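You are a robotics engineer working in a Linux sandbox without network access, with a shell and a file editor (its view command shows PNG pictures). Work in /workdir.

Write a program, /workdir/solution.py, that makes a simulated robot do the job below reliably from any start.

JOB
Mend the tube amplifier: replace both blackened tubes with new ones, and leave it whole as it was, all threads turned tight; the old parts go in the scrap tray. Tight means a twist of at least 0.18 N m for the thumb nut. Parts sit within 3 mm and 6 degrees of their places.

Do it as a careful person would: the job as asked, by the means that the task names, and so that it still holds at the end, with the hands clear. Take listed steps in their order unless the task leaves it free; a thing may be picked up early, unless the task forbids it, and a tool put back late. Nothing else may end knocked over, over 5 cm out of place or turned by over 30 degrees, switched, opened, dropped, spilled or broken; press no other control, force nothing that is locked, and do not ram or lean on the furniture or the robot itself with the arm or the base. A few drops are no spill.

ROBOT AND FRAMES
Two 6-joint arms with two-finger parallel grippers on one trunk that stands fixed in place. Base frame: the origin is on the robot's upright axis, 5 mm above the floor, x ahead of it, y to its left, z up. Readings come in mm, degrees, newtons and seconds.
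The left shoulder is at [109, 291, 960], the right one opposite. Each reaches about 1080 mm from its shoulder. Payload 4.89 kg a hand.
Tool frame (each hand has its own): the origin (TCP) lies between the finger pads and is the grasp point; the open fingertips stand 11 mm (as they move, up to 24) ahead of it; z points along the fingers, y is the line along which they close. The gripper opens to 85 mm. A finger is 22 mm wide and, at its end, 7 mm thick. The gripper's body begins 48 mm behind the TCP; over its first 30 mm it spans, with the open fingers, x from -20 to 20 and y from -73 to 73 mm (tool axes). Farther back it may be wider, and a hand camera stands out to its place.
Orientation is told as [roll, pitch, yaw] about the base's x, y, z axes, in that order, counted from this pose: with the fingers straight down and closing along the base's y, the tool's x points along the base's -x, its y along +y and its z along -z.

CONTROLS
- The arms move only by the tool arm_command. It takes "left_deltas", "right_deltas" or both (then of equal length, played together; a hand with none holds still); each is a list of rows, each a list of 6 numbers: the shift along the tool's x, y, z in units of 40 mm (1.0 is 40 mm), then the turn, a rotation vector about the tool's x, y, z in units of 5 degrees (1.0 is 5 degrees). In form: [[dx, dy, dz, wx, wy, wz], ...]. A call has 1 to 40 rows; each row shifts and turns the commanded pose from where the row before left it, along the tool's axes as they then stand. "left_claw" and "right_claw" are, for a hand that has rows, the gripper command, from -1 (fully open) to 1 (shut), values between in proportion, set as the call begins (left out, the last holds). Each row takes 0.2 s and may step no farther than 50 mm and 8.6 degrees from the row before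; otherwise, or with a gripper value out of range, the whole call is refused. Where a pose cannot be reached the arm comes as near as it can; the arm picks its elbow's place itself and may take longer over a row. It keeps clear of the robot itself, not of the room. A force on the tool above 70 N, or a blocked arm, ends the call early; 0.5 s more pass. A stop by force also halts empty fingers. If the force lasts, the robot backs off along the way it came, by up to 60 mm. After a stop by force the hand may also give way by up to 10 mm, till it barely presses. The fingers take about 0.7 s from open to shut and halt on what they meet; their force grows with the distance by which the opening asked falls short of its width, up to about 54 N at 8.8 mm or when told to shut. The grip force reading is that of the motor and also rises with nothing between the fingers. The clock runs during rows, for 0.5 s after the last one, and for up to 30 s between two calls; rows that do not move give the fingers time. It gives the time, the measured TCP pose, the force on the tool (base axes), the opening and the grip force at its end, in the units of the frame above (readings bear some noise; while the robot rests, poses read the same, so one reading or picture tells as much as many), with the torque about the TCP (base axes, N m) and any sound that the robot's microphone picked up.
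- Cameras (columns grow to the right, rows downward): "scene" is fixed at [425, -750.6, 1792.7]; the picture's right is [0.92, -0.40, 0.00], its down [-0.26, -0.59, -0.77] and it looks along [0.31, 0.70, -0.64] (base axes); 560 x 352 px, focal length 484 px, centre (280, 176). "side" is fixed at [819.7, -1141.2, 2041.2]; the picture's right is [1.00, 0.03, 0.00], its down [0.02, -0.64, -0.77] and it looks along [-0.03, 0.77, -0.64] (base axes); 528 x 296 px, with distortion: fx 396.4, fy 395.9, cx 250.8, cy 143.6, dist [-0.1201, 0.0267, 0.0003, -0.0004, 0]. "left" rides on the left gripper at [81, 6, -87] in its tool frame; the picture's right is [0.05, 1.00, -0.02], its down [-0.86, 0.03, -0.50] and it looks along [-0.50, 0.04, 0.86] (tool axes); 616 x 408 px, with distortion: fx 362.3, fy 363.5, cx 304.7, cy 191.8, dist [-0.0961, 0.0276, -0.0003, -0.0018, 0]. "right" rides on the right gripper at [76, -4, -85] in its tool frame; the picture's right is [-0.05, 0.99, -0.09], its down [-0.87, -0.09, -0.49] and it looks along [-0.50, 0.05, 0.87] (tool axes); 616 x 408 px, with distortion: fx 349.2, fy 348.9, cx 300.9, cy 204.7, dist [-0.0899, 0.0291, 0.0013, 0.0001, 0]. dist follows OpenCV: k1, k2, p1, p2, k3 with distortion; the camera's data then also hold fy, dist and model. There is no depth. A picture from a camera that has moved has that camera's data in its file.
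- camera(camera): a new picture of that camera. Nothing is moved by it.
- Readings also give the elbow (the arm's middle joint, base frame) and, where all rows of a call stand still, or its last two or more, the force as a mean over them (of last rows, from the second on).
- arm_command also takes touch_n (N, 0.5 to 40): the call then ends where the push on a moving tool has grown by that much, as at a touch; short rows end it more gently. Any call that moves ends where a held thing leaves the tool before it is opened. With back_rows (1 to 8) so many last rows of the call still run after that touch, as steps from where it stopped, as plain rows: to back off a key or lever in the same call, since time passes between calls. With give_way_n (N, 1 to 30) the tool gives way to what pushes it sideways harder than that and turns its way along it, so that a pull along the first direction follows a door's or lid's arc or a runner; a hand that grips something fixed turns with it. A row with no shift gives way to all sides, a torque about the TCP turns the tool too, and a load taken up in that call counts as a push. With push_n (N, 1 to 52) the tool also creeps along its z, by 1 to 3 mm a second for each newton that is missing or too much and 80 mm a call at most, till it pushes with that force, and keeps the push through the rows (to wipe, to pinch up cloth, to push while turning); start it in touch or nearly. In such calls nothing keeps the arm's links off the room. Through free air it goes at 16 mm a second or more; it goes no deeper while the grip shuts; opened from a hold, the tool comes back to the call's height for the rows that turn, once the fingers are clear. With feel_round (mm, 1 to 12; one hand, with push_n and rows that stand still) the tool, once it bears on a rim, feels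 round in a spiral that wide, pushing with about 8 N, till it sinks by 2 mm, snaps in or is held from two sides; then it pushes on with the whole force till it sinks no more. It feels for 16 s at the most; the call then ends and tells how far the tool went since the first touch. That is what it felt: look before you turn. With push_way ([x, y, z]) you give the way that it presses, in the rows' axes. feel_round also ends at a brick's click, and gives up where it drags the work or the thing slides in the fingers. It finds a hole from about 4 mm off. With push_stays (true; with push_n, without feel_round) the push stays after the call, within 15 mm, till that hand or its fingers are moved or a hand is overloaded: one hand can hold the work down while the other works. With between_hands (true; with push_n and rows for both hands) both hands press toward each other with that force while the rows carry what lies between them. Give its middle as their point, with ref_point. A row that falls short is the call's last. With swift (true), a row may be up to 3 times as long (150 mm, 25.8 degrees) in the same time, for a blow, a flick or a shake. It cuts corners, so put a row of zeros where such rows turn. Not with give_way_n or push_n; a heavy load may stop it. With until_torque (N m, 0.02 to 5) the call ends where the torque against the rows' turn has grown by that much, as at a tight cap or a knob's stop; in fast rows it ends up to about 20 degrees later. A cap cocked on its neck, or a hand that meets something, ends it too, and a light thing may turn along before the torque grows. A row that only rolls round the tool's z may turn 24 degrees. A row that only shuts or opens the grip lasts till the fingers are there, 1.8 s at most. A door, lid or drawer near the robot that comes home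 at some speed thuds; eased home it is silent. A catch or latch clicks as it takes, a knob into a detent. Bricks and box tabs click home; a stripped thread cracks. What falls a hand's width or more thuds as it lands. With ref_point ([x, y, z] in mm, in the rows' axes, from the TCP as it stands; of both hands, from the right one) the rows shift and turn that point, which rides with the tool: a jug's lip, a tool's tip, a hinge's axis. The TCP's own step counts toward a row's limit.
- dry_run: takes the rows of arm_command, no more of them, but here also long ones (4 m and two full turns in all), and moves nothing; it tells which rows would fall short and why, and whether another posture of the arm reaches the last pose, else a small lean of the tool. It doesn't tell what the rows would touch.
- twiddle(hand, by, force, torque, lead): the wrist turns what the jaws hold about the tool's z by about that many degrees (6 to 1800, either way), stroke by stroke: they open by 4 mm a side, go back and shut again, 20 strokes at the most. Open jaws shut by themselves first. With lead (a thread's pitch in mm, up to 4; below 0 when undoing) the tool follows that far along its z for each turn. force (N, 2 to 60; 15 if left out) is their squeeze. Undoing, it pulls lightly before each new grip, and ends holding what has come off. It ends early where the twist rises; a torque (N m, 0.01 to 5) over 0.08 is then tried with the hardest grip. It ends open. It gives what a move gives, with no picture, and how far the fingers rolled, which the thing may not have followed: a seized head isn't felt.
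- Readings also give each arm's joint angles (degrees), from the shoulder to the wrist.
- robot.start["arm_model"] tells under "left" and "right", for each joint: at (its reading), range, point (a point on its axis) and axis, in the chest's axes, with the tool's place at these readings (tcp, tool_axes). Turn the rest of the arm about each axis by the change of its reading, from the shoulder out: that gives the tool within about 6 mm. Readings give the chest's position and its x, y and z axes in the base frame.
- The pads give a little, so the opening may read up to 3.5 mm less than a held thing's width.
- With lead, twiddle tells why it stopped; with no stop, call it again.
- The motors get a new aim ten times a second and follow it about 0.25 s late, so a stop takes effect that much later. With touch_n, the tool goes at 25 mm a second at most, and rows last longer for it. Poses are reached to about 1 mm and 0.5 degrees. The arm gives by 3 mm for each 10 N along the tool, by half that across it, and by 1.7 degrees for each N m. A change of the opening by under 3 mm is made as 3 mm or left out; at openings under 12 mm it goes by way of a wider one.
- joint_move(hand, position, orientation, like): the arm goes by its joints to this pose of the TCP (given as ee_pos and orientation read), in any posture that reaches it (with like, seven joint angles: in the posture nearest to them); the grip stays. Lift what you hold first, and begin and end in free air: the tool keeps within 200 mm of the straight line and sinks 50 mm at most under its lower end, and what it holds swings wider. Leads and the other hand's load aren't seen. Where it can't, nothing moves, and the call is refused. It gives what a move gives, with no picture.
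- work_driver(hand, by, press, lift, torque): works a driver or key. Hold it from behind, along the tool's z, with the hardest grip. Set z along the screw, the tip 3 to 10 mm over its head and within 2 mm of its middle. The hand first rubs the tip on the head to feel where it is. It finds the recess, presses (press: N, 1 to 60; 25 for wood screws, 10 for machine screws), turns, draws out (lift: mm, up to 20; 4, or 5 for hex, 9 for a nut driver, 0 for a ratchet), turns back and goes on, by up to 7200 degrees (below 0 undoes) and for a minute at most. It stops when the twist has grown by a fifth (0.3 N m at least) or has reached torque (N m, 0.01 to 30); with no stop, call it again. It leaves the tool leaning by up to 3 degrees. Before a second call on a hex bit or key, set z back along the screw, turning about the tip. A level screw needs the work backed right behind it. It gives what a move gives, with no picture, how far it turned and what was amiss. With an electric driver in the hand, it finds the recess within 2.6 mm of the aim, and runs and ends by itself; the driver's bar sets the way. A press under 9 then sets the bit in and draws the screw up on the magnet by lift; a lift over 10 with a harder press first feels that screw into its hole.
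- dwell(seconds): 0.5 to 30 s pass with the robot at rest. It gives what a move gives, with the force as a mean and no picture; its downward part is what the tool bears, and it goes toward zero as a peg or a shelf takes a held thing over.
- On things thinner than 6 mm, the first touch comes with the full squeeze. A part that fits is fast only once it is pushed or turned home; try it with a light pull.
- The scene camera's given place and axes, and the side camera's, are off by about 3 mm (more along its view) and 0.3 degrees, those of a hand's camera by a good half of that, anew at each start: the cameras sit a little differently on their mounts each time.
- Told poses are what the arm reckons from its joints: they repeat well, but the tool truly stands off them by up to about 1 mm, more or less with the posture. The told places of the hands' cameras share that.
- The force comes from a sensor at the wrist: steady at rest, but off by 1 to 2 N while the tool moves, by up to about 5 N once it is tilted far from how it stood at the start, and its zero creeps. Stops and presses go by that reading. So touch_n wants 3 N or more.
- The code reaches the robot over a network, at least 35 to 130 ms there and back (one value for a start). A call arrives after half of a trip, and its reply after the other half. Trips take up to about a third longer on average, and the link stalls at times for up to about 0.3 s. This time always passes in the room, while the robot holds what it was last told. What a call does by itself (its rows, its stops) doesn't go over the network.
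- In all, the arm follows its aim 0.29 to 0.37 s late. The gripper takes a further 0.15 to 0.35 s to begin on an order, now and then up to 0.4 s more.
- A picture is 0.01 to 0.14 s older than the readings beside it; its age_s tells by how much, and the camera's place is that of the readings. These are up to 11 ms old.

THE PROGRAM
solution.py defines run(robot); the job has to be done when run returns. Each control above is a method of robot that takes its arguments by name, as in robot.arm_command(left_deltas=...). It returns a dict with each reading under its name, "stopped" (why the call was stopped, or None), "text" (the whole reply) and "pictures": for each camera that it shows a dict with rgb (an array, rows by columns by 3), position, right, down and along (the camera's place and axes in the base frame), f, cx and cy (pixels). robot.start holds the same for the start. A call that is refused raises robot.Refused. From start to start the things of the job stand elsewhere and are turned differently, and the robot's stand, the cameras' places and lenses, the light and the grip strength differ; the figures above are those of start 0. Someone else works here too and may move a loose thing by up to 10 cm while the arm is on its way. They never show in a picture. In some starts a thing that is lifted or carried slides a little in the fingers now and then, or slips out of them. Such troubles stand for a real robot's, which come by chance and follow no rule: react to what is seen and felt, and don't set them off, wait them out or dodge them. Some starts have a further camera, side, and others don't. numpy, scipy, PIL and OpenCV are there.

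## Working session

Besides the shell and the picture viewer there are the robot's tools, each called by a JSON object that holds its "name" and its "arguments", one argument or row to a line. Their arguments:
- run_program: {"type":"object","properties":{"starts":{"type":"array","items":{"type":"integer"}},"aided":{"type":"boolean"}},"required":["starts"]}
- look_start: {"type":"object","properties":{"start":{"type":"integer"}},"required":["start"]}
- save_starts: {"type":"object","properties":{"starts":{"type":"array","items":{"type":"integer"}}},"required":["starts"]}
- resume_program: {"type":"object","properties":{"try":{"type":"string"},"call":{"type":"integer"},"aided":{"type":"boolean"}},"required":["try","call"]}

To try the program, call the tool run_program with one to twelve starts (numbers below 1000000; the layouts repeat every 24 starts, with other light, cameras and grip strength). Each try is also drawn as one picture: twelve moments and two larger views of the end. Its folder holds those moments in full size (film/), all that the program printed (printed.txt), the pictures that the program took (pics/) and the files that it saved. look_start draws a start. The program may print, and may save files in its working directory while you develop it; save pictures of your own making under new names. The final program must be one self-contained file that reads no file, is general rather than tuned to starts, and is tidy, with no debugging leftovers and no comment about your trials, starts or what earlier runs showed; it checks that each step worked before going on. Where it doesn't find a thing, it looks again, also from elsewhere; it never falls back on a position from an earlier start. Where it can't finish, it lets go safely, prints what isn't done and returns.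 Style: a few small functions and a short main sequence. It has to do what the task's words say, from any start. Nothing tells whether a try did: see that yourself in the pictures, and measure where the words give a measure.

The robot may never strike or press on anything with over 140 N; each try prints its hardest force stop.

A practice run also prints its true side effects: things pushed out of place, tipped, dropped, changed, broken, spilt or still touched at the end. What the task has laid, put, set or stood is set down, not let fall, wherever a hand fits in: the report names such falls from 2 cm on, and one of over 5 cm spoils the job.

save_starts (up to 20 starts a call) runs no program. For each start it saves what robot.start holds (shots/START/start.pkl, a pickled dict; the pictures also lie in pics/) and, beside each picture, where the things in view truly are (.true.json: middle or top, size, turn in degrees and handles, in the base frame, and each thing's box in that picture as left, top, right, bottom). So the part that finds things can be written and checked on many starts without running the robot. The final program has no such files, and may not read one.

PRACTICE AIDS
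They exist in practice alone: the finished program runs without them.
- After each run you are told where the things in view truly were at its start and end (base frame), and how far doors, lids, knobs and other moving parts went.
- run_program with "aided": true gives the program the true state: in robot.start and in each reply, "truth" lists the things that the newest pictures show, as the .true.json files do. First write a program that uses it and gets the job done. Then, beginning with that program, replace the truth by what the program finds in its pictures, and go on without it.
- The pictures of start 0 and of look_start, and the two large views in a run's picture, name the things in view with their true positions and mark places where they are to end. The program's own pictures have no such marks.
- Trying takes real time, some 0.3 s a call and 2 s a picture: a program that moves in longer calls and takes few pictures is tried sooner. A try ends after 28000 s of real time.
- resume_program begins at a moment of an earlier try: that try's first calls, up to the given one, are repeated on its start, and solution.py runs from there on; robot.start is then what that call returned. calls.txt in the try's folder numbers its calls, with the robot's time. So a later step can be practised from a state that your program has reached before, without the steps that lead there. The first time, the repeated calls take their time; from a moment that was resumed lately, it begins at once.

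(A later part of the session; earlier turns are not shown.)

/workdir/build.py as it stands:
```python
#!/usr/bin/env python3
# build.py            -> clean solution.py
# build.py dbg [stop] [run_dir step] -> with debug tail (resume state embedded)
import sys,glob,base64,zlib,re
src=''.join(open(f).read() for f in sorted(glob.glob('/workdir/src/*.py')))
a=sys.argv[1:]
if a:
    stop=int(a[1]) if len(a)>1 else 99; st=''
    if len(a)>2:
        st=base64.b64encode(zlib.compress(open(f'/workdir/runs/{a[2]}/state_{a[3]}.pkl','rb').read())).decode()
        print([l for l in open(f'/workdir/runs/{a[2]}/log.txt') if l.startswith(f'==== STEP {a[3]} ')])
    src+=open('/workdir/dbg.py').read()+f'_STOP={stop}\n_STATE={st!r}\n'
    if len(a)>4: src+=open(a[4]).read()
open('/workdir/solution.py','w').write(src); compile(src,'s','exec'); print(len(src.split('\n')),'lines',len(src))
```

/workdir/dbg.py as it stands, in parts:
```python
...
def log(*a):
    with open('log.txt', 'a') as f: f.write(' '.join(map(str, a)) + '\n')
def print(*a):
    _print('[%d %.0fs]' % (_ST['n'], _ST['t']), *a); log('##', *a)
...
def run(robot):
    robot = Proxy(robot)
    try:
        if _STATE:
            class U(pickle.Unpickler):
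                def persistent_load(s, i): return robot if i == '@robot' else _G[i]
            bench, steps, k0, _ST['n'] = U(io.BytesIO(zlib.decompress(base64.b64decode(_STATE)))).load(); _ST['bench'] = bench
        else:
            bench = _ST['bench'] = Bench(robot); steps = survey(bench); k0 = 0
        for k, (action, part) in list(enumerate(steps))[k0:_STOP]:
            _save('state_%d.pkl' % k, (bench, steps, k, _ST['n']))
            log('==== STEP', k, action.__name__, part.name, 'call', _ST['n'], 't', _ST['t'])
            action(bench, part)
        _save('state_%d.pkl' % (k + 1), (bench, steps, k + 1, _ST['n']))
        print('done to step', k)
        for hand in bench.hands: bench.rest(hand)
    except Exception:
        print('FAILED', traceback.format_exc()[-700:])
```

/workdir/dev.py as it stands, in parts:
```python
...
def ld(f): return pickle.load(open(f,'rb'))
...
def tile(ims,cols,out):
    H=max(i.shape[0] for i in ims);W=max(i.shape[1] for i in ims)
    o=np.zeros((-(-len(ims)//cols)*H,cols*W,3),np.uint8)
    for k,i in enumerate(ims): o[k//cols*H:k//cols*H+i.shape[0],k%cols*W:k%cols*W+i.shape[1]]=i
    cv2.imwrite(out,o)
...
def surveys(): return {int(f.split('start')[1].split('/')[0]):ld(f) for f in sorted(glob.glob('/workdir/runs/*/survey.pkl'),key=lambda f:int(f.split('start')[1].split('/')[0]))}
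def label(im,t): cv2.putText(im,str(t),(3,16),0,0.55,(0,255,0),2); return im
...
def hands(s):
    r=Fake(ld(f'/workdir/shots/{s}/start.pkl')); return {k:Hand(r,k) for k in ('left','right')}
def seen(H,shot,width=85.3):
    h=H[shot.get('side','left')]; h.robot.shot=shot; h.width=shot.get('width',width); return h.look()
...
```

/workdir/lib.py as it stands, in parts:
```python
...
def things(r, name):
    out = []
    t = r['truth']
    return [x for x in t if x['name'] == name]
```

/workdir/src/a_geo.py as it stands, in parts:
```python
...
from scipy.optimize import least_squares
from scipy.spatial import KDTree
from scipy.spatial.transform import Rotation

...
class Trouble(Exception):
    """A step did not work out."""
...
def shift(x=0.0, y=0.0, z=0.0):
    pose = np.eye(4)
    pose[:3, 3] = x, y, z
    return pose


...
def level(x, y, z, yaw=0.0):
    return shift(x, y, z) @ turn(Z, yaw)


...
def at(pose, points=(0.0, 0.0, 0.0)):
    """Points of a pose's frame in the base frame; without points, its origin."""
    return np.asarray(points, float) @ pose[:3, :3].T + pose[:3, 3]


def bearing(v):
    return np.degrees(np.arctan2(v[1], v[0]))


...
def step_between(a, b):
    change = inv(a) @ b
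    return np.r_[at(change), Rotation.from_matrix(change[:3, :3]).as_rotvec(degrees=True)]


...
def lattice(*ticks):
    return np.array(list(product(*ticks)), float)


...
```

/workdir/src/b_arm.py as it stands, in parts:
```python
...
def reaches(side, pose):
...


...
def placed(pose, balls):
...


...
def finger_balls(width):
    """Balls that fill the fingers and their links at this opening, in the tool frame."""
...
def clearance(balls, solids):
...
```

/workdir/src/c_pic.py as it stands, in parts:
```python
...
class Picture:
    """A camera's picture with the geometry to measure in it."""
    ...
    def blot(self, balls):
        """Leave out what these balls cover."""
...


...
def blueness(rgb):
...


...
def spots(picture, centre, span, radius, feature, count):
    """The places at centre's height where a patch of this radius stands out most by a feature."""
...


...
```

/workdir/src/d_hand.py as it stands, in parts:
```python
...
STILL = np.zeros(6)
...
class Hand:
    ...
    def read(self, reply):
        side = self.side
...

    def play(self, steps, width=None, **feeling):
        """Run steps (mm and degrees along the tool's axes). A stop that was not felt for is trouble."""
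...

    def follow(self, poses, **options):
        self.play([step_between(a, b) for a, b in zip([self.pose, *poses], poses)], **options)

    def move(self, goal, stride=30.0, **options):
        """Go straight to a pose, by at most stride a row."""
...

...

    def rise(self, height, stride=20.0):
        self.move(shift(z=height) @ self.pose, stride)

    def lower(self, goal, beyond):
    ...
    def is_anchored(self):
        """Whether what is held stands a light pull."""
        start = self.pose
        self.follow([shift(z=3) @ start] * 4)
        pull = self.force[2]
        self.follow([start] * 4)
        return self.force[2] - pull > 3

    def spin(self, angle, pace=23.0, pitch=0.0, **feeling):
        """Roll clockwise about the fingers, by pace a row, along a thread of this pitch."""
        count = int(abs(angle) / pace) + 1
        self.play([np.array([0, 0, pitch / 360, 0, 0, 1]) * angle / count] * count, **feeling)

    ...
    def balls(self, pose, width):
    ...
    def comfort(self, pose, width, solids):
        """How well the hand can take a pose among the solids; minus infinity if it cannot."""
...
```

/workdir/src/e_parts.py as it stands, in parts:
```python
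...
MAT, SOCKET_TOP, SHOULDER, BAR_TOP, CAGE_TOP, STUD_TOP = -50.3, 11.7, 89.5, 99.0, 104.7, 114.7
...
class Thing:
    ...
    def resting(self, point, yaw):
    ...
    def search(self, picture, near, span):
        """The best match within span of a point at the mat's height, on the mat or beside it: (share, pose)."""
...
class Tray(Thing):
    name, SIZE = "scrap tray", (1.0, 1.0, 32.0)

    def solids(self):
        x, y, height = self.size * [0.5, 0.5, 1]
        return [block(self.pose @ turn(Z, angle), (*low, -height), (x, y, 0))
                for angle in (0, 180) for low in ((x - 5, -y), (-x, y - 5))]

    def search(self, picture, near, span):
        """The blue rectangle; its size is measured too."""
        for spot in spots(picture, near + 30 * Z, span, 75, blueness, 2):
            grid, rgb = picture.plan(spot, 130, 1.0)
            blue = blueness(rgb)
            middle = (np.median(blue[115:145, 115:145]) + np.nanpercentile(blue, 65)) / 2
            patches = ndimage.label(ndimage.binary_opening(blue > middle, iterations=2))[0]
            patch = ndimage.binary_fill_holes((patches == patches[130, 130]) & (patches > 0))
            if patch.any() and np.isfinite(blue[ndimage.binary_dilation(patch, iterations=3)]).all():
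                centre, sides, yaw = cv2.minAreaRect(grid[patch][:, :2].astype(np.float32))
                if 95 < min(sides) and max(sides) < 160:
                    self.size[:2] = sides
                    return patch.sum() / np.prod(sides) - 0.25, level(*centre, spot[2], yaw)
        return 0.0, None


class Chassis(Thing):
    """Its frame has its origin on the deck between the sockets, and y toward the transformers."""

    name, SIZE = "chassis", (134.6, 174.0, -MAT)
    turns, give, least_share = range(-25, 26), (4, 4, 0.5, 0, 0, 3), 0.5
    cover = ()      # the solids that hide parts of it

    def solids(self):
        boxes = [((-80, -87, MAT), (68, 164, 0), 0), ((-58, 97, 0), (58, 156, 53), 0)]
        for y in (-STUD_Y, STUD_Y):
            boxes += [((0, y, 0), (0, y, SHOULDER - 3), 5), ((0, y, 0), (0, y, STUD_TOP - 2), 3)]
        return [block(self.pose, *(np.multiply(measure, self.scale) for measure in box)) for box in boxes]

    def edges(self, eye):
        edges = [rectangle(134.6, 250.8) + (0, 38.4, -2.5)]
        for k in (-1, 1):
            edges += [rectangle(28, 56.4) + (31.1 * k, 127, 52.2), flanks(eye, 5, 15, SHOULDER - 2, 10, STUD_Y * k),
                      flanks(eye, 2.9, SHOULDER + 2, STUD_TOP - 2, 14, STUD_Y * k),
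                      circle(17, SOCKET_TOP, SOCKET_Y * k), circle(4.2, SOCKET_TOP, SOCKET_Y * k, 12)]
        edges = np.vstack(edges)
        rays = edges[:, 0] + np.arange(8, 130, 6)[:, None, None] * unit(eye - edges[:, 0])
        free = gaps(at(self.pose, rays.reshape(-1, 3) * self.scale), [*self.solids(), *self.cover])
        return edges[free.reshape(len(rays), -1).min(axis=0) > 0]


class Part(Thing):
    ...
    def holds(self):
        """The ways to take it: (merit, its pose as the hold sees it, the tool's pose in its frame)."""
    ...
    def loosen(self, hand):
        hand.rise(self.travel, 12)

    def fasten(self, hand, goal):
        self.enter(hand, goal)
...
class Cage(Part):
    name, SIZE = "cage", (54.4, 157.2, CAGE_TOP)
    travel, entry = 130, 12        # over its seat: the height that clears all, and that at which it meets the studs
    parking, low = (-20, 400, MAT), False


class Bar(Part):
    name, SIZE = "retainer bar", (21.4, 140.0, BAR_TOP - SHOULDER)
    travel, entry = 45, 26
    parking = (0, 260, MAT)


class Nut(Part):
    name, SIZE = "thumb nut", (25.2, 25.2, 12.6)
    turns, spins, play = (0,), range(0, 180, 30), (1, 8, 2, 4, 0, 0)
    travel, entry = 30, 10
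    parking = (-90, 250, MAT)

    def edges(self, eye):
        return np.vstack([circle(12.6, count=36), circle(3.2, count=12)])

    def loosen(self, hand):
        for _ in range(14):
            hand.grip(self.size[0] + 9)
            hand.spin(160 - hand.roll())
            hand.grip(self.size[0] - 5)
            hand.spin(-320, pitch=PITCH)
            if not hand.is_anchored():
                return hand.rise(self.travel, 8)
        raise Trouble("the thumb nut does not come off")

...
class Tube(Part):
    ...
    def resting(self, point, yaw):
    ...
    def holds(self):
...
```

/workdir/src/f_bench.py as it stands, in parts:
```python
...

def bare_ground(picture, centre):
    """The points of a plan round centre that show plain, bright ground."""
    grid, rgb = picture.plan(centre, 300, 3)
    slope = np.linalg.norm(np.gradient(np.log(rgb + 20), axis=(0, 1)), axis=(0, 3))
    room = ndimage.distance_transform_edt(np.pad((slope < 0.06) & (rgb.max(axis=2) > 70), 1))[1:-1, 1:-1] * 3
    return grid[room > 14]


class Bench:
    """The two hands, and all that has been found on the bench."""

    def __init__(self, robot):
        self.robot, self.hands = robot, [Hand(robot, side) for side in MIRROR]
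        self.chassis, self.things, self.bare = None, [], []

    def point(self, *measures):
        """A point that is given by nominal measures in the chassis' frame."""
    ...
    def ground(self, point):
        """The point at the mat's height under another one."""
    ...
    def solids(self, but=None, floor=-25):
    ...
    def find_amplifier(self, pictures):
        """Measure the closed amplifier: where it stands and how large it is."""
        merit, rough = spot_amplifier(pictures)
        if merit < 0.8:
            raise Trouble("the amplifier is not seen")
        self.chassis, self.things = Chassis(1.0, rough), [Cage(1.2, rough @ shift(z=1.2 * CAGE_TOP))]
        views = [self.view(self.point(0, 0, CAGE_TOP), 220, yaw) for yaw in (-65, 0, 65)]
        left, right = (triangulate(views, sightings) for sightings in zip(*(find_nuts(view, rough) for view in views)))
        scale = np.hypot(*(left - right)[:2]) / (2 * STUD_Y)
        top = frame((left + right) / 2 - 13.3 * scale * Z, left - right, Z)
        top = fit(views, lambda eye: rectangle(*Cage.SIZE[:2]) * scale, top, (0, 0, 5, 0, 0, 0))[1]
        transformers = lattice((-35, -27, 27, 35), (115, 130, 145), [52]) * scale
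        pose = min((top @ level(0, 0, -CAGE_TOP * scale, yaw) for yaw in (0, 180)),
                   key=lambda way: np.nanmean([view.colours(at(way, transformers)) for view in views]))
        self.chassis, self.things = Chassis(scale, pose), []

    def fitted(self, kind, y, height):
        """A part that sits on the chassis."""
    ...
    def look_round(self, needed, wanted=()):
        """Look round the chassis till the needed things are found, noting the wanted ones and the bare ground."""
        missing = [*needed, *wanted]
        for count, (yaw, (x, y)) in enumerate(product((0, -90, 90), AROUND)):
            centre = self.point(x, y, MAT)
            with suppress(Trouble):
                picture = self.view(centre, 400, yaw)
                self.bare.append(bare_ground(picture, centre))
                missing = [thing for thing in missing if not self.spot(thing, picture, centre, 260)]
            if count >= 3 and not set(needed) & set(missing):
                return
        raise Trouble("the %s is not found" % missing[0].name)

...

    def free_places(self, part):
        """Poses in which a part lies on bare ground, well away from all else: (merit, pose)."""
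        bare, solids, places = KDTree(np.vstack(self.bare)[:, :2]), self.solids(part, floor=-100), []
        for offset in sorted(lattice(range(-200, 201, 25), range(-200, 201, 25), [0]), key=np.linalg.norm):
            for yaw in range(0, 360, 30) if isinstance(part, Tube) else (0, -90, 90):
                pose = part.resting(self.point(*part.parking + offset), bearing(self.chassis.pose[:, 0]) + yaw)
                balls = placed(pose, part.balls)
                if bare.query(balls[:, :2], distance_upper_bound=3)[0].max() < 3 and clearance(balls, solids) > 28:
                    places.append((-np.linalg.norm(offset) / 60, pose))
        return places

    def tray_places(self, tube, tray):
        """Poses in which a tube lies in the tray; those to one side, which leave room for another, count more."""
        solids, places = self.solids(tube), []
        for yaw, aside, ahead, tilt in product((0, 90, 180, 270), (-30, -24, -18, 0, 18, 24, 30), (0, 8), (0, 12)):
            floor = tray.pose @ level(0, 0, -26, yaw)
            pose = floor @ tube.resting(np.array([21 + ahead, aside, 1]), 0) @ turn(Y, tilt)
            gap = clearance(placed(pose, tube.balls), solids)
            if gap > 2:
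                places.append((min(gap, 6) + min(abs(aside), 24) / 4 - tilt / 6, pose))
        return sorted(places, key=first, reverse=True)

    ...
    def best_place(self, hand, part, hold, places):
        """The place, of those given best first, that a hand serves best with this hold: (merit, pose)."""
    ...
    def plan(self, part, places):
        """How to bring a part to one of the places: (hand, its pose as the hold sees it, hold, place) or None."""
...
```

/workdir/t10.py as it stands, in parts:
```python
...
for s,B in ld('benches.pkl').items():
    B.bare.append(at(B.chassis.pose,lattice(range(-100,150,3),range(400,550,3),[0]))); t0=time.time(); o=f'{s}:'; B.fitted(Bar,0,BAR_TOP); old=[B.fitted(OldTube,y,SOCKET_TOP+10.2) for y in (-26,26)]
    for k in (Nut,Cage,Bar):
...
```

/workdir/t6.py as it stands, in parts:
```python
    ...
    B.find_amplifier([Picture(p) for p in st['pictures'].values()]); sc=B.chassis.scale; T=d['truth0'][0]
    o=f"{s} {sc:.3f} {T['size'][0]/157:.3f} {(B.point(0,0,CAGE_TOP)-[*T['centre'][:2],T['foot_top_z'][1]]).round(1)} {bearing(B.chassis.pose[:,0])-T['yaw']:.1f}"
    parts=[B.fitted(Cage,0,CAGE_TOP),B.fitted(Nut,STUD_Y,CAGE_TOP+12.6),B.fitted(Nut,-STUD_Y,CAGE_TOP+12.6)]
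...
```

```bash
cd /workdir && cat >> dev.py <<'E'
class _U(pickle.Unpickler):
    def persistent_load(s,i): return None if i=='@robot' else globals().get(i)
def uld(f): return _U(open(f,'rb')).load()
def shot_of(f):
    d=json.load(open(f[:-4]+'.json')); d['rgb']=cv2.imread(f)[:,:,::-1].copy(); return d
def looks(run):
    """call number -> (file of picture, file of state)"""
    r=glob.glob(f'/workdir/runs/{run}')[0]; L=sorted(glob.glob(r+'/look_*.pkl'),key=lambda f:int(f.split('_')[-1][:-4]))
    P=sorted([f for f in glob.glob(r+'/pics/*.png') if f.endswith(('left.png','right.png'))],key=lambda f:int(os.path.basename(f).split('_')[0]))
    return {int(l.split('_')[-1][:-4]):(p,l) for p,l in zip(P[::-1],L[::-1])}
def look(run,n,blot=True):
    p,l=looks(run)[n]; st=uld(l); pic=Picture(shot_of(p)); pic.pose=st['pose']@st['mount']
    if blot: pic.blot(placed(st['pose'],finger_balls(st['width'])))
    return pic,st
E
python - <<'E'
import re
s=open('/workdir/src/e_parts.py').read()
old=s[s.index('        """The blue rectangle; its size'):s.index('class Chassis')]
new='''        """The rectangle that is blue at the height of both its rim and its foot; its size is measured too."""
        for spot in spots(picture, near + 31 * Z, span, 75, blueness, 2):
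            (grid, rim), (_, foot) = (picture.plan(spot - drop * Z, 130, 1.0) for drop in (0, 29))
            blue, radii = np.minimum(blueness(rim), blueness(foot)), np.linalg.norm(grid - spot, axis=2)
            middle = 0.4 * np.median(blue[radii < 25]) + 0.6 * np.nanpercentile(blue[abs(radii - 105) < 10], 80)
            patches = ndimage.label(ndimage.binary_opening(blue > middle, iterations=2))[0]
            patch = ndimage.binary_fill_holes((patches == patches[130, 130]) & (patches > 0))
            if patch.any() and np.isfinite(blue[ndimage.binary_dilation(patch, iterations=3)]).all():
                centre, sides, yaw = cv2.minAreaRect(grid[patch][:, :2].astype(np.float32))
                if 95 < min(sides) and max(sides) < 160:
                    self.size[:2] = sides
                    return patch.sum() / np.prod(sides) - 0.25, level(*centre, spot[2], yaw)
        return 0.0, None


'''
open('/workdir/src/e_parts.py','w').write(s.replace(old,new))
E
cat > t13.py <<'E'
from dev import *
ims=[]
def t(p,c,lab,tr=None):
    T=Tray(1.); sh,pose=T.search(p,c,260); sp=spots(p,c+31*Z,260,75,blueness,2)
    print(lab,round(sh,2),pose is not None and (at(pose).round(),T.size.round(),round(bearing(pose[:,0])%90)),tr or '')
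    if len(sp):
        g,rgb=p.plan(sp[0],130,1.); b=np.minimum(blueness(rgb),blueness(p.plan(sp[0]-29*Z,130,1.)[1]))
        ims.append(label(cv2.resize(np.hstack([np.nan_to_num(rgb)[:,:,::-1],np.repeat(np.clip(np.nan_to_num(b)*150+100,0,255)[...,None],3,2)]).astype(np.uint8),None,fx=.5,fy=.5),f'{lab} {sh:.2f}'))
for n in (3,13,25):
    p,st=look('011_start0',n); t(p,np.array([743,63,743.]),n)
for s,d in surveys().items():
    H=hands(s); tr=[t for t in d['truth1'] if t['name']=='scrap tray' and 'centre' in t]
    if not tr: continue
    tr=tr[0]
    for tag in ('wide0','wide1'): t(seen(H,d[tag]),np.array([*tr['centre'][:2],tr['foot_top_z'][0]]),f'{s}{tag[-1]}',(tr['centre'],tr['size'],tr['yaw']%90))
tile(ims,5,'v/a.png')
E
python t13.py
```

```text
3 0.0 False 
13 0.0 False 
25 0.72 (array([745.,  62., 774.]), array([102., 132.,  32.]), 3) 
10 0.73 (array([713., 211., 777.]), array([137., 105.,  32.]), 77) ([713.0, 212.0, 761.0], [136.0, 108.0, 30.0], 77.0)
11 0.74 (array([711., 211., 777.]), array([133., 108.,  32.]), 77) ([713.0, 212.0, 761.0], [136.0, 108.0, 30.0], 77.0)
20 0.71 (array([ 767., -169.,  776.]), array([137., 115.,  32.]), 54) ([767.0, -170.0, 760.0], [137.0, 118.0, 29.0], 54.0)
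21 0.72 (array([ 767., -169.,  776.]), array([132., 115.,  32.]), 54) ([767.0, -170.0, 760.0], [137.0, 118.0, 29.0], 54.0)
40 0.0 False ([773.0, -60.0, 760.0], [128.0, 110.0, 29.0], 24.0)
41 0.74 (array([772., -59., 777.]), array([106., 123.,  32.]), 24) ([773.0, -60.0, 760.0], [128.0, 110.0, 29.0], 24.0)
50 0.74 (array([692.,  66., 781.]), array([122., 112.,  32.]), 86) ([692.0, 67.0, 765.0], [121.0, 111.0, 30.0], 86.0)
51 0.74 (array([691.,  66., 781.]), array([118., 111.,  32.]), 86) ([692.0, 67.0, 765.0], [121.0, 111.0, 30.0], 86.0)
60 0.74 (array([673., 206., 780.]), array([121., 106.,  32.]), 52) ([674.0, 207.0, 764.0], [121.0, 106.0, 30.0], 52.0)
61 0.74 (array([672., 207., 780.]), array([118., 105.,  32.]), 52) ([674.0, 207.0, 764.0], [121.0, 106.0, 30.0], 52.0)
90 0.73 (array([761.,  29., 772.]), array([106., 126.,  32.]), 72) ([761.0, 29.0, 756.0], [124.0, 105.0, 30.0], 71.0)
91 0.7 (array([760.,  29., 772.]), array([103., 127.,  32.]), 72) ([761.0, 29.0, 756.0], [124.0, 105.0, 30.0], 71.0)
110 0.0 False ([751.0, -98.0, 763.0], [120.0, 114.0, 30.0], 80.0)
111 0.72 (array([750., -97., 779.]), array([118., 116.,  32.]), 80) ([751.0, -98.0, 763.0], [120.0, 114.0, 30.0], 80.0)
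130 0.73 (array([614., 511., 772.]), array([123., 118.,  32.]), 56) ([614.0, 511.0, 757.0], [121.0, 118.0, 32.0], 55.0)
131 0.72 (array([613., 510., 772.]), array([121., 114.,  32.]), 56) ([614.0, 511.0, 757.0], [121.0, 118.0, 32.0], 55.0)
140 0.73 (array([743., 180., 786.]), array([140., 113.,  32.]), 76) ([743.0, 180.0, 770.0], [138.0, 114.0, 29.0], 76.0)
141 0.74 (array([742., 180., 786.]), array([135., 114.,  32.]), 75) ([743.0, 180.0, 770.0], [138.0, 114.0, 29.0], 76.0)
170 0.0 False ([689.0, -54.0, 765.0], [132.0, 116.0, 29.0], 11.0)
171 0.0 False ([689.0, -54.0, 765.0], [132.0, 116.0, 29.0], 11.0)
180 0.74 (array([725., -28., 788.]), array([123., 111.,  32.]), 83) ([723.0, -29.0, 771.0], [122.0, 113.0, 28.0], 83.0)
181 0.74 (array([725., -29., 788.]), array([120., 112.,  32.]), 83) ([723.0, -29.0, 771.0], [122.0, 113.0, 28.0], 83.0)
190 0.0 False ([733.0, 154.0, 757.0], [138.0, 109.0, 31.0], 25.0)
191 0.73 (array([732., 153., 772.]), array([139., 108.,  32.]), 26) ([733.0, 154.0, 757.0], [138.0, 109.0, 31.0], 25.0)
```

View /workdir/v/a.png

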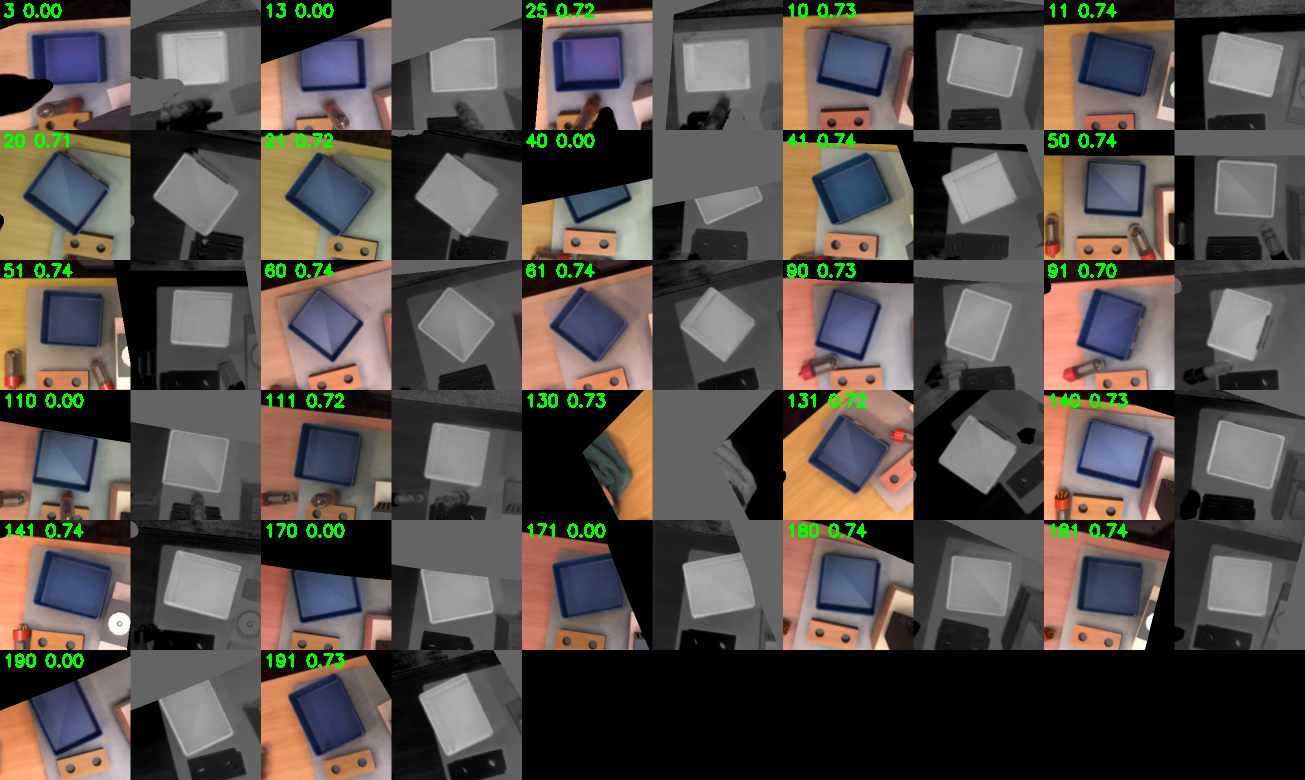

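```bash
cd /workdir && sed -i 's/for drop in (0, 29))/for drop in (0, 25))/' src/e_parts.py && sed -i 's/^AROUND = .*/AROUND = ((70, 380), (-60, 300), (-100, -210), (50, -290), (160, -80), (170, 130), (170, -350), (-130, 40))/' src/f_bench.py && cat > t11.py <<'E'
from dev import *
for s in (2,11,13):
  B=ld('benches.pkl')[s]; B.fitted(Bar,0,BAR_TOP); old=[B.fitted(OldTube,y,SOCKET_TOP+10.2) for y in (-26,26)]
  for k in (Nut,Cage,Bar):
    for p in [t for t in B.things if type(t) is k]:
      F=B.free_places(p); print(s,k.name,len(F),at(p.pose).round(),[[round(h.comfort(a@b,p.size[0]+12,B.solids(p)),1) for m,a,b in p.holds()][:2] for h in B.hands])
      pl=B.plan(p,F)
      if pl: p.pose=pl[3]; p.fitted=False; print(pl[0].side,at(p.pose))
      else: B.things.remove(p)
E
python t11.py
```

```text
2 thumb nut 192 [877. 140. 907.] [[np.float64(1.6), np.float64(1.7)], [-inf, -inf]]
left [870.17 341.69 757.98]
2 thumb nut 138 [831.  33. 907.] [[np.float64(1.6), np.float64(1.7)], [np.float64(1.4), np.float64(1.9)]]
left [806.94 316.58 757.98]
2 cage 32 [854.  87. 895.] [[np.float64(5.5), np.float64(5.6)], [-inf, -inf]]
2 retainer bar 100 [854.  87. 889.] [[np.float64(5.5), np.float64(5.6)], [-inf, -inf]]
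11 thumb nut 183 [877. 138. 908.] [[np.float64(1.7), np.float64(1.6)], [-inf, -inf]]
left [803.07 325.58 758.71]
11 thumb nut 126 [869.  22. 908.] [[np.float64(-4.3), np.float64(-4.4)], [-inf, -inf]]
left [751.87 281.   758.71]
11 cage 13 [873.  80. 895.] [[np.float64(5.6), np.float64(5.5)], [-inf, -inf]]
left [875.09 392.78 847.14]
11 retainer bar 38 [873.  80. 890.] [[np.float64(5.6), np.float64(5.5)], [-inf, -inf]]
left [733.02 147.56 755.73]
13 thumb nut 174 [469. 778. 902.] [[np.float64(1.6), np.float64(1.7)], [-inf, -inf]]
left [280.14 848.41 753.49]
13 thumb nut 126 [549. 696. 902.] [[np.float64(1.7), np.float64(1.7)], [-inf, -inf]]
left [280.98 916.17 753.49]
13 cage 2 [509. 737. 890.] [[np.float64(5.5), np.float64(5.6)], [-inf, -inf]]
left [ 398.43 1097.7   841.76]
13 retainer bar 21 [509. 737. 884.] [[np.float64(5.5), np.float64(5.6)], [-inf, -inf]]
left [369.06 915.09 750.52]
```

```bash
cd /workdir && cat > t11.py <<'E'
from dev import *
B=ld('benches.pkl')[2]
print([(t.name,at(t.pose).round()) for t in B.things])
B.things=[t for t in B.things if type(t) is not Nut]
p=B.things[0]; F=B.free_places(p); h=B.hands[0]; hold=p.holds()[0][2]
for m,pose in F[:10]: print(round(m,1),at(pose),reaches('left',pose@hold),clearance(h.balls(pose@hold,p.size[0]+7),B.solids(p)))
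print([(m,h.comfort(a@b,p.size[0]+p.slack,B.solids(p))) for m,a,b in p.holds()], B.best_place(h,p,hold,F)[0], B.plan(p,F) is None)
E
python t11.py
```

```text
[('cage', array([854.,  87., 895.])), ('thumb nut', array([877., 140., 907.])), ('thumb nut', array([831.,  33., 907.])), ('scrap tray', array([ 763., -167.,  776.])), ('new tube', array([1052.,  -69.,  755.])), ('new tube', array([ 922., -164.,  757.])), ('tube stand', array([ 882., -128.,  757.]))]
-2.1 [1099.6   399.87  846.59] False 106.81567205265625
-2.1 [919.45 346.62 846.59] True 60.724663004431804
-2.1 [919.45 346.62 846.59] True 60.724663004431804
-2.1 [1090.07  377.79  846.59] False 106.81567205265625
-2.2 [897.36 356.15 846.59] True 60.948021704770085
-2.2 [897.36 356.15 846.59] True 60.9480217047701
-2.5 [932.01 315.01 846.59] True 41.23281302234178
-2.5 [932.01 315.01 846.59] True 41.23281302234178
-2.5 [909.92 324.54 846.59] True 41.232813022341695
-2.5 [909.92 324.54 846.59] True 41.232813022341695
[(0, np.float64(5.502426910788433)), (0, np.float64(5.597573089211567))] 3.7384327146676584 False
```

```bash
cd /workdir && sed -i 's/lattice(range(-100,150,3),range(400,550,3),\[0\])/lattice(range(-160,150,3),range(300,550,3),[0])/' t10.py && (timeout 560 python t10.py > t10.out 2>&1 &) ; ./build.py dbg 4
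```

```text
1263 lines 60235
```

{"name": "run_program", "arguments": {
  "starts": [0],
  "aided": true
}}

```text
start 0: the program ran to its end; ended at 144 s after 63 calls; force stops 0; side effects: wj thumb was turned back after it was tightened; picture: runs/012_start0/film.png
truly, at the start (base frame, mm): tube cage middle [843.0, 258.0, 846.0], turned -73.0 degrees; red-based tube middle [838.0, 67.0, 787.0], turned -53.0 degrees; red-based tube middle [931.0, -25.0, 759.0], turned -101.0 degrees; thumb nut middle [826.0, 316.0, 905.0], turned -73.0 degrees; thumb nut middle [860.0, 200.0, 906.0], turned -165.0 degrees; blackened tube middle [836.0, 283.0, 839.0], turned -73.0 degrees; blackened tube middle [851.0, 233.0, 839.0], turned -73.0 degrees; scrap tray top [743.0, 63.0, 748.0], turned 93.0 degrees
truly, at the end (base frame, mm): tube cage middle [842.0, 273.0, 846.0], turned -75.0 degrees; red-based tube middle [838.0, 67.0, 787.0], turned -53.0 degrees; red-based tube middle [931.0, -25.0, 759.0], turned -101.0 degrees; thumb nut middle [827.0, 330.0, 906.0], turned -130.0 degrees; thumb nut middle [858.0, 214.0, 906.0], turned -167.0 degrees; blackened tube middle [836.0, 298.0, 839.0], turned -75.0 degrees; blackened tube middle [849.0, 247.0, 839.0], turned -75.0 degrees; scrap tray top [743.0, 63.0, 748.0], turned 93.0 degrees
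[31 80s] Trying anew: stopped in row 1 (left hand): the held thing left the tool; the commanded pose is now the measured one
[53 129s] Trying anew: neither hand can get at the thumb nut
[55 132s] Trying anew: neither hand can get at the thumb nut
[57 135s] Trying anew: neither hand can get at the thumb nut
[59 138s] Trying anew: neither hand can get at the thumb nut
[61 141s] Trying anew: neither hand can get at the thumb nut
[63 144s] FAILED Traceback (most recent call last):
  File "solution.py", line 1255, in run
    action(bench, part)
    ~~~~~~^^^^^^^^^^^^^
  File "solution.py", line 1164, in park
    bring(bench, part, lambda: bench.free_places(part))
    ~~~~~^^^^^^^^^^^^^^^^^^^^^^^^^^^^^^^^^^^^^^^^^^^^^^
  File "solution.py", line 1144, in bring
    raise Trouble("the %s cannot be brought to its place" % part.name)
<run_path>.Trouble: the thumb nut cannot be brought to its place
```

```bash
cd /workdir; cat t10.out; grep -n "STEP\|##" runs/012_start0/log.txt
```

```text
1: N[-87. 243.] N[-136.  194.] C[-19. 389.] B[ 97. 277.] 0
   old l a55 r0 [17. 53. 69.] -> [-35.   2.  -3.]   old l a45 r0 [ -24.  -39. -126.] -> [-33.   4.  -6.]
   new [860.   1. 759.] 13 | l a75 r30 [ -6. -34.  16.] -> [75. -5. -1.] 2
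   new [901. 367. 757.] -105 | l a55 r0 [   6.   35. -100.] -> [17. 53. 69.] 2
Traceback (most recent call last):
  File "/workdir/t10.py", line 9, in <module>
    pl=B.plan(p,B.free_places(p)); p.pose=pl[3]; p.fitted=False; o+=f' {k.__name__[0]}{at(inv(B.chassis.pose)@p.pose)[:2].round()}'
                                          ~~^^^
TypeError: 'NoneType' object is not subscriptable
37:==== STEP 0 park thumb nut call 16 t 49.1
56:## Trying anew: stopped in row 1 (left hand): the held thing left the tool; the commanded pose is now the measured one
88:## Trying anew: neither hand can get at the thumb nut
92:## Trying anew: neither hand can get at the thumb nut
96:## Trying anew: neither hand can get at the thumb nut
100:## Trying anew: neither hand can get at the thumb nut
104:## Trying anew: neither hand can get at the thumb nut
107:## FAILED Traceback (most recent call last):
```

```bash
cd /workdir && sed -n 37,88p runs/012_start0/log.txt | cut -c1-230
```

```text
==== STEP 0 park thumb nut call 16 t 49.1
    plan thumb nut left slant 0 take [ 0.   0.  14.1] put [ 0.  -0.  -0.8] at [685.5 473.2 754.9] y106.4 z[0. 0. 1.] cpu0.0
17 54.7 approach/travel/rest/travel r 18 W85.0  -> [ 470.2 -400.2 1149.1] [ 0.1 -0.2 -0.1] F [-0.1  0.3  0.8] T [-0.02, 0.02, -0.01] w 85.3 g 0.0  
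18 57.8 park/approach/travel/travel l 12 W37.3  -> [826.3 315.  998.5] [ 0.7  0.1 16.1] F [ 0.  -0.7  0.5] T [0.07, 0.0, 0.0] w 37.1 g 0.0  
19 park/approach/sight/look camera left
    refit thumb nut 0.96 [825.7 315.4 910.6] y10.4 z[0. 0. 1.] cpu0.0
    plan thumb nut left slant 0 take [0.  0.  8.2] put [ 0.  -0.  -0.8] at [685.5 473.2 754.9] y106.4 z[0. 0. 1.] cpu0.0
20 59.1 park/take/travel/travel l 2 W37.3  -> [825.1 315.7 958.7] [-0.4 -0.3 10.3] F [ 0.6  0.2 -0.2] T [-0.03, 0.1, 0.01] w 37.1 g 0.0  
21 62.6 park/take/lower l 16  {'touch_n': 4} -> [826.1 316.1 921.1] [-0.2  0.1 10.4] F [ 0.4 -0.5  2.4] T [0.06, 0.13, 0.0] w 37.1 g 0.0 stopped in row 14 (left hand): the force on the tool changed by as much as was asked; the com
22 63.5 park/take/move l 1   -> [826. 316. 923.] [-0.1  0.1 10.4] F [ 1.1 -0.5  0.1] T [0.06, 0.17, 0.01] w 37.1 g 0.1  
23 65.6 park/take/grip l 1 W18.3  -> [826.  315.6 923. ] [ 0.2 -0.2 10.3] F [ 0.8 -1.1  0. ] T [0.14, 0.03, 0.0] w 25.9 g 31.7  
24 66.7 park/take/loosen/grip l 1 W34.3  -> [826.  315.6 923.1] [ 0.2 -0.2 10.3] F [ 0.1 -1.4  0. ] T [0.21, 0.01, 0.0] w 34.9 g 0.1  
25 69.0 park/take/loosen/spin l 8   -> [825.9 315.7 922.8] [  -0.1   -0.1 -157.7] F [ 0.5  0.  -0.2] T [-0.01, 0.07, 0.0] w 34.9 g 0.1  
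26 70.2 park/take/loosen/grip l 1 W20.3  -> [825.9 315.7 923. ] [  -0.1   -0.1 -157.6] F [ 0.7  0.2 -0.1] T [-0.08, 0.07, 0.03] w 25.9 g 26.0  
27 74.6 park/take/loosen/spin l 14   -> [826.  315.4 923.6] [  0.   -0.2 162.4] F [-0.1 -0.2 -2. ] T [0.0, 0.01, 0.03] w 25.9 g 26.1  
28 76.0 park/take/loosen/is_anchored l 4   -> [826.  315.4 923.6] [ -0.1  -0.3 162.4] F [ -0.6  -0.6 -11.2] T [0.03, 0.05, 0.0] w 25.9 g 25.7  
29 77.5 park/take/loosen/is_anchored l 4   -> [826.1 315.4 923.6] [ -0.1  -0.3 162.4] F [ -1.2  -0.8 -11.6] T [0.05, 0.06, 0.0] w 25.9 g 26.1  
30 79.0 take/loosen/rise/move l 4   -> [827.9 316.4 958.5] [ -0.3  -0.3 162.4] F [ -0.7   3.4 -14.7] T [0.15, -0.11, 0.01] w 23.8 g 14.9  
31 80.0 park/put/travel/travel l 20   -> [825.8 315.2 966.9] [ -0.1   0.  162.4] F [-0.1 -0.6  0.7] T [0.09, 0.0, 0.0] w 20.2 g 0.1 stopped in row 1 (left hand): the held thing left the tool; the commanded pose is now the measured
## Trying anew: stopped in row 1 (left hand): the held thing left the tool; the commanded pose is now the measured one
32 82.1 park/recover/release/grip l 1 W32.3  -> [825.6 315.4 965.6] [ -0.1   0.  162.4] F [ 0.3 -0.9  1.2] T [0.12, 0.05, 0.01] w 32.0 g 0.0  
33 83.5 recover/release/rise/move l 3   -> [ 825.6  315.6 1005.7] [ -0.1   0.  162.4] F [ 0.2 -0.6 -0.1] T [0.09, 0.02, 0.01] w 32.0 g 0.1  
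34 84.5 park/recover/release/move l 2   -> [ 825.9  315.5 1040.5] [ -0.1   0.  162.4] F [ 0.  -0.1  0.2] T [0.02, 0.01, 0.0] w 32.0 g 0.0  
35 89.3 locate/view/travel/travel l 20 W85.0  -> [780.7 293.2 948.4] [-0.2  0.  16.3] F [ 0.4 -1.3  0.8] T [0.18, 0.07, 0.02] w 85.3 g 0.0  
36 recover/locate/view/look camera left
    spot thumb nut False  cpu0.1
37 92.8 locate/view/travel/travel l 12 W85.0  -> [804.1 360.3 948. ] [  0.1   0.  -73.8] F [ 0.3 -0.8  0.5] T [0.11, 0.05, 0.01] w 85.3 g 0.0  
38 recover/locate/view/look camera left
    spot thumb nut False  cpu0.1
39 99.0 locate/view/travel/travel l 26 W85.0  -> [848.1 269.9 946.9] [  0.4  -0.3 106.3] F [ 0.  -0.3  0.7] T [0.05, 0.0, 0.0] w 85.3 g 0.0  
40 recover/locate/view/look camera left
    spot thumb nut False  cpu0.2
41 102.6 look_round/view/travel/travel l 13 W85.0  -> [ 727.   613.  1021.8] [ 0.  -0.2 16.3] F [-0.1 -0.7  0.8] T [0.12, 0.0, 0.0] w 85.3 g 0.1  
42 locate/look_round/view/look camera left
    spot thumb nut False  cpu0.2
43 104.7 look_round/view/travel/travel l 5 W85.0  -> [ 624.2  498.9 1021.1] [ 0.2 -0.4 16.4] F [0.3 0.3 0.3] T [-0.04, 0.04, 0.0] w 85.3 g 0.0  
44 locate/look_round/view/look camera left
    spot thumb nut False  cpu0.2
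45 109.1 look_round/view/travel/travel l 17 W85.0  -> [ 730.    -3.7 1022.5] [ 0.1  0.1 16.5] F [ 0.3 -0.5  0.3] T [0.08, 0.05, 0.01] w 85.3 g 0.0  
46 locate/look_round/view/look camera left
    spot thumb nut False  cpu0.2
47 113.5 view/travel/rest/travel l 17 W85.0  -> [ 473.   402.4 1148. ] [-0.5  0.2 -0.5] F [ 1.3 -0.8 -0.1] T [0.13, 0.18, 0.0] w 85.3 g 0.1  
48 118.0 look_round/view/travel/travel r 18 W85.0  -> [ 866.4  -37.9 1012.5] [ 0.6 -5.8 16.3] F [-0.5  0.5 -0.4] T [-0.04, -0.06, -0.01] w 85.3 g 0.0  
49 locate/look_round/view/look camera right
    spot thumb nut False  cpu0.2
50 122.7 view/travel/rest/travel r 18 W85.0  -> [ 469.9 -400.6 1148.3] [ 0.1 -0.2  0.1] F [-0.1  0.   0.1] T [0.03, 0.02, 0.0] w 85.3 g 0.1  
51 126.8 look_round/view/travel/travel l 16 W85.0  -> [ 921.7  201.1 1015.4] [-2.3 -4.5 16.4] F [ 0.2 -0.7  0.1] T [0.09, 0.03, 0.01] w 85.3 g 0.1  
52 locate/look_round/view/look camera left
    spot thumb nut True [1274.2  284.7  745.6] y-107.5 z[0.01 0.   1.  ] cpu0.2
53 128.6 park/recover/rise/move r 4   -> [ 470.2 -400.5 1193.5] [ 0.1 -0.1  0.1] F [-0.5  0.  -0.9] T [0.02, -0.04, -0.01] w 85.3 g 0.0  
    plan thumb nut None cpu0.0
## Trying anew: neither hand can get at the thumb nut
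```

```bash
cd /workdir && cat > t11.py <<'E'
from dev import *
B=ld('benches.pkl')[2]
B.bare.append(at(B.chassis.pose,lattice(range(-160,150,3),range(300,550,3),[0])))
B.fitted(Bar,0,BAR_TOP); old=[B.fitted(OldTube,y,SOCKET_TOP+10.2) for y in (-26,26)]
for k in (Nut,Cage,Bar):
    for p in [t for t in B.things if type(t) is k]:
      F=B.free_places(p); pl=B.plan(p,F); print(k.name,len(F),pl and at(pl[3]))
      if pl: p.pose=pl[3]; p.fitted=False
      else:
        h=B.hands[0]; hold=p.holds()[0][2]
        for m,pose in F[:10]: print(round(m,1),at(pose),reaches('left',pose@hold),clearance(h.balls(pose@hold,p.size[0]+7),B.solids(p)))
        print([(m,h.comfort(a@b,p.size[0]+p.slack,B.solids(p))) for m,a,b in p.holds()], B.best_place(h,p,hold,F)[0], B.plan(p,F) is None)
E
python t11.py
```

```text
thumb nut 321 [870.17 341.69 757.98]
thumb nut 264 [806.94 316.58 757.98]
cage 225 [967.09 457.05 846.59]
retainer bar 110 None
-0.9 [950.46 369.92 755.  ] True -7.133016671708667
-0.9 [950.46 369.92 755.  ] True -7.133016671708667
-1.2 [928.37 379.45 755.  ] True -7.133016671708667
-1.2 [928.37 379.45 755.  ] True -7.133016671708667
-2.1 [1070.41  344.36  755.  ] False 19.978238340982763
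-2.1 [1063.91  268.58  755.  ] False 26.501161096343573
-2.1 [1054.38  246.49  755.  ] False 26.501161096343573
-2.1 [1073.44  290.66  755.  ] False 26.501161096343573
-2.2 [1082.97  312.75  755.  ] False 26.501161096343573
-2.4 [1079.94  366.44  755.  ] False 1.5430715101844346
[(0, np.float64(5.502426910788433)), (0, np.float64(5.597573089211567))] -inf True
```

```bash
cd /workdir && cat > ed.py <<'E'
import glob
def sub(old,new,n=1):
    hits=[f for f in glob.glob('/workdir/src/*.py')+['/workdir/dbg.py'] if old in open(f).read()]
    assert len(hits)==1 and open(hits[0]).read().count(old)==n,(hits,old)
    s=open(hits[0]).read(); open(hits[0],'w').write(s.replace(old,new))
def cut(start,end,new):
    hits=[f for f in glob.glob('/workdir/src/*.py') if start in open(f).read()]
    assert len(hits)==1 and open(hits[0]).read().count(start)==1,(hits,start)
    s=open(hits[0]).read(); i=s.index(start); j=s.index(end,i+1) if end else len(s)
    open(hits[0],'w').write(s[:i]+new+s[j:])
E
python - <<'E'
from ed import *
cut('def bare_ground','class Bench','''def bare_ground(picture, centre):
    """Which cells of the bench's map round centre a picture shows as plain, bright ground."""
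    grid, rgb = picture.plan(centre, MAP_SPAN, MAP_CELL)
    slope = np.linalg.norm(np.gradient(np.log(rgb + 20), axis=(0, 1)), axis=(0, 3))
    plain = (slope < 0.06) & (rgb.max(axis=2) > 70) & (np.linalg.norm(grid - at(picture.pose), axis=2) < 560)
    return ndimage.binary_erosion(plain, iterations=2)


''')
sub('AROUND = (','MAP_SPAN, MAP_CELL = 750, 3\nAROUND = (')
sub('self.chassis, self.things, self.bare = None, [], []','self.chassis, self.things, self.middle, self.bare = None, [], None, False')
sub('self.bare.append(bare_ground(picture, centre))','self.bare |= bare_ground(picture, self.middle)')
sub('''        self.chassis, self.things = Chassis(scale, pose), []
''','''        self.chassis, self.things, self.middle = Chassis(scale, pose), [], at(pose, (MAT - 4) * scale * Z)
''')
cut('    def free_places','    def tray_places','''    def free_places(self, part):
        """Poses in which a part lies on bare ground, well away from all else, the best first: (merit, pose)."""
        rooms, solids, places = ndimage.distance_transform_edt(self.bare) * MAP_CELL, self.solids(part, floor=-200), []
        for offset in lattice(range(-240, 241, 20), range(-240, 241, 20), [0]):
            for yaw in range(0, 360, 30) if isinstance(part, Tube) else (0, -45, 45, -90, 90):
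                pose = part.resting(self.point(*part.parking + offset), bearing(self.chassis.pose[:, 0]) + yaw)
                balls = placed(pose, part.balls)
                room = ndimage.map_coordinates(rooms, (balls[:, :2] - self.middle[:2] + MAP_SPAN).T / MAP_CELL, order=0).min()
                gap = clearance(balls, solids) if room > 12 else 0
                if gap > 28:
                    places.append((min(room, 40) / 15 + min(gap, part.size[2] + 30) / 30 - np.linalg.norm(offset) / 60, pose))
        return sorted(places, key=first, reverse=True)

''')
sub('from scipy.spatial import KDTree\n','')
sub('parking, low = (-20, 400, MAT), False','parking, low = (-20, 460, MAT), False')
sub('parking = (-90, 250, MAT)','parking = (-70, 360, MAT)')
sub('parking = (0, 260, MAT)','parking = (-20, 250, MAT)')
cut('        start = self.pose\n        self.follow([shift(z=3)','    def spin','''        step, forces = np.r_[3 * self.pose[2, :3], 0, 0, 0], []
        for way in (1, -1):
            self.play([way * step, STILL, STILL])
            forces.append(self.force[2])
        return forces[1] - forces[0] > 4

''')
sub('''    def follow(self, poses, **options):
        self.play([step_between(a, b) for a, b in zip([self.pose, *poses], poses)], **options)''','''    def follow(self, poses, **options):
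        self.play([step_between(a, b) for a, b in zip([self.pose, *poses], poses)] + [STILL], **options)''')
sub('''    def rise(self, height, stride=20.0):
        self.move(shift(z=height) @ self.pose, stride)
''','''    def rise(self, height, stride=20.0, **feeling):
        self.move(shift(z=height) @ self.pose, stride, **feeling)
''')
sub('''        hand.rise(self.travel, 12)

''','''        hand.rise(self.travel, 5, touch_n=9)
        if hand.stopped:
            raise Trouble("the %s does not come free" % self.name)

''')
sub('return hand.rise(self.travel, 8)','return super().loosen(hand)')
sub("        for k, (action, part) in list","        k = k0 - 1\n        for k, (action, part) in list")
E
./build.py dbg 0
```

```text
1268 lines 60767
```

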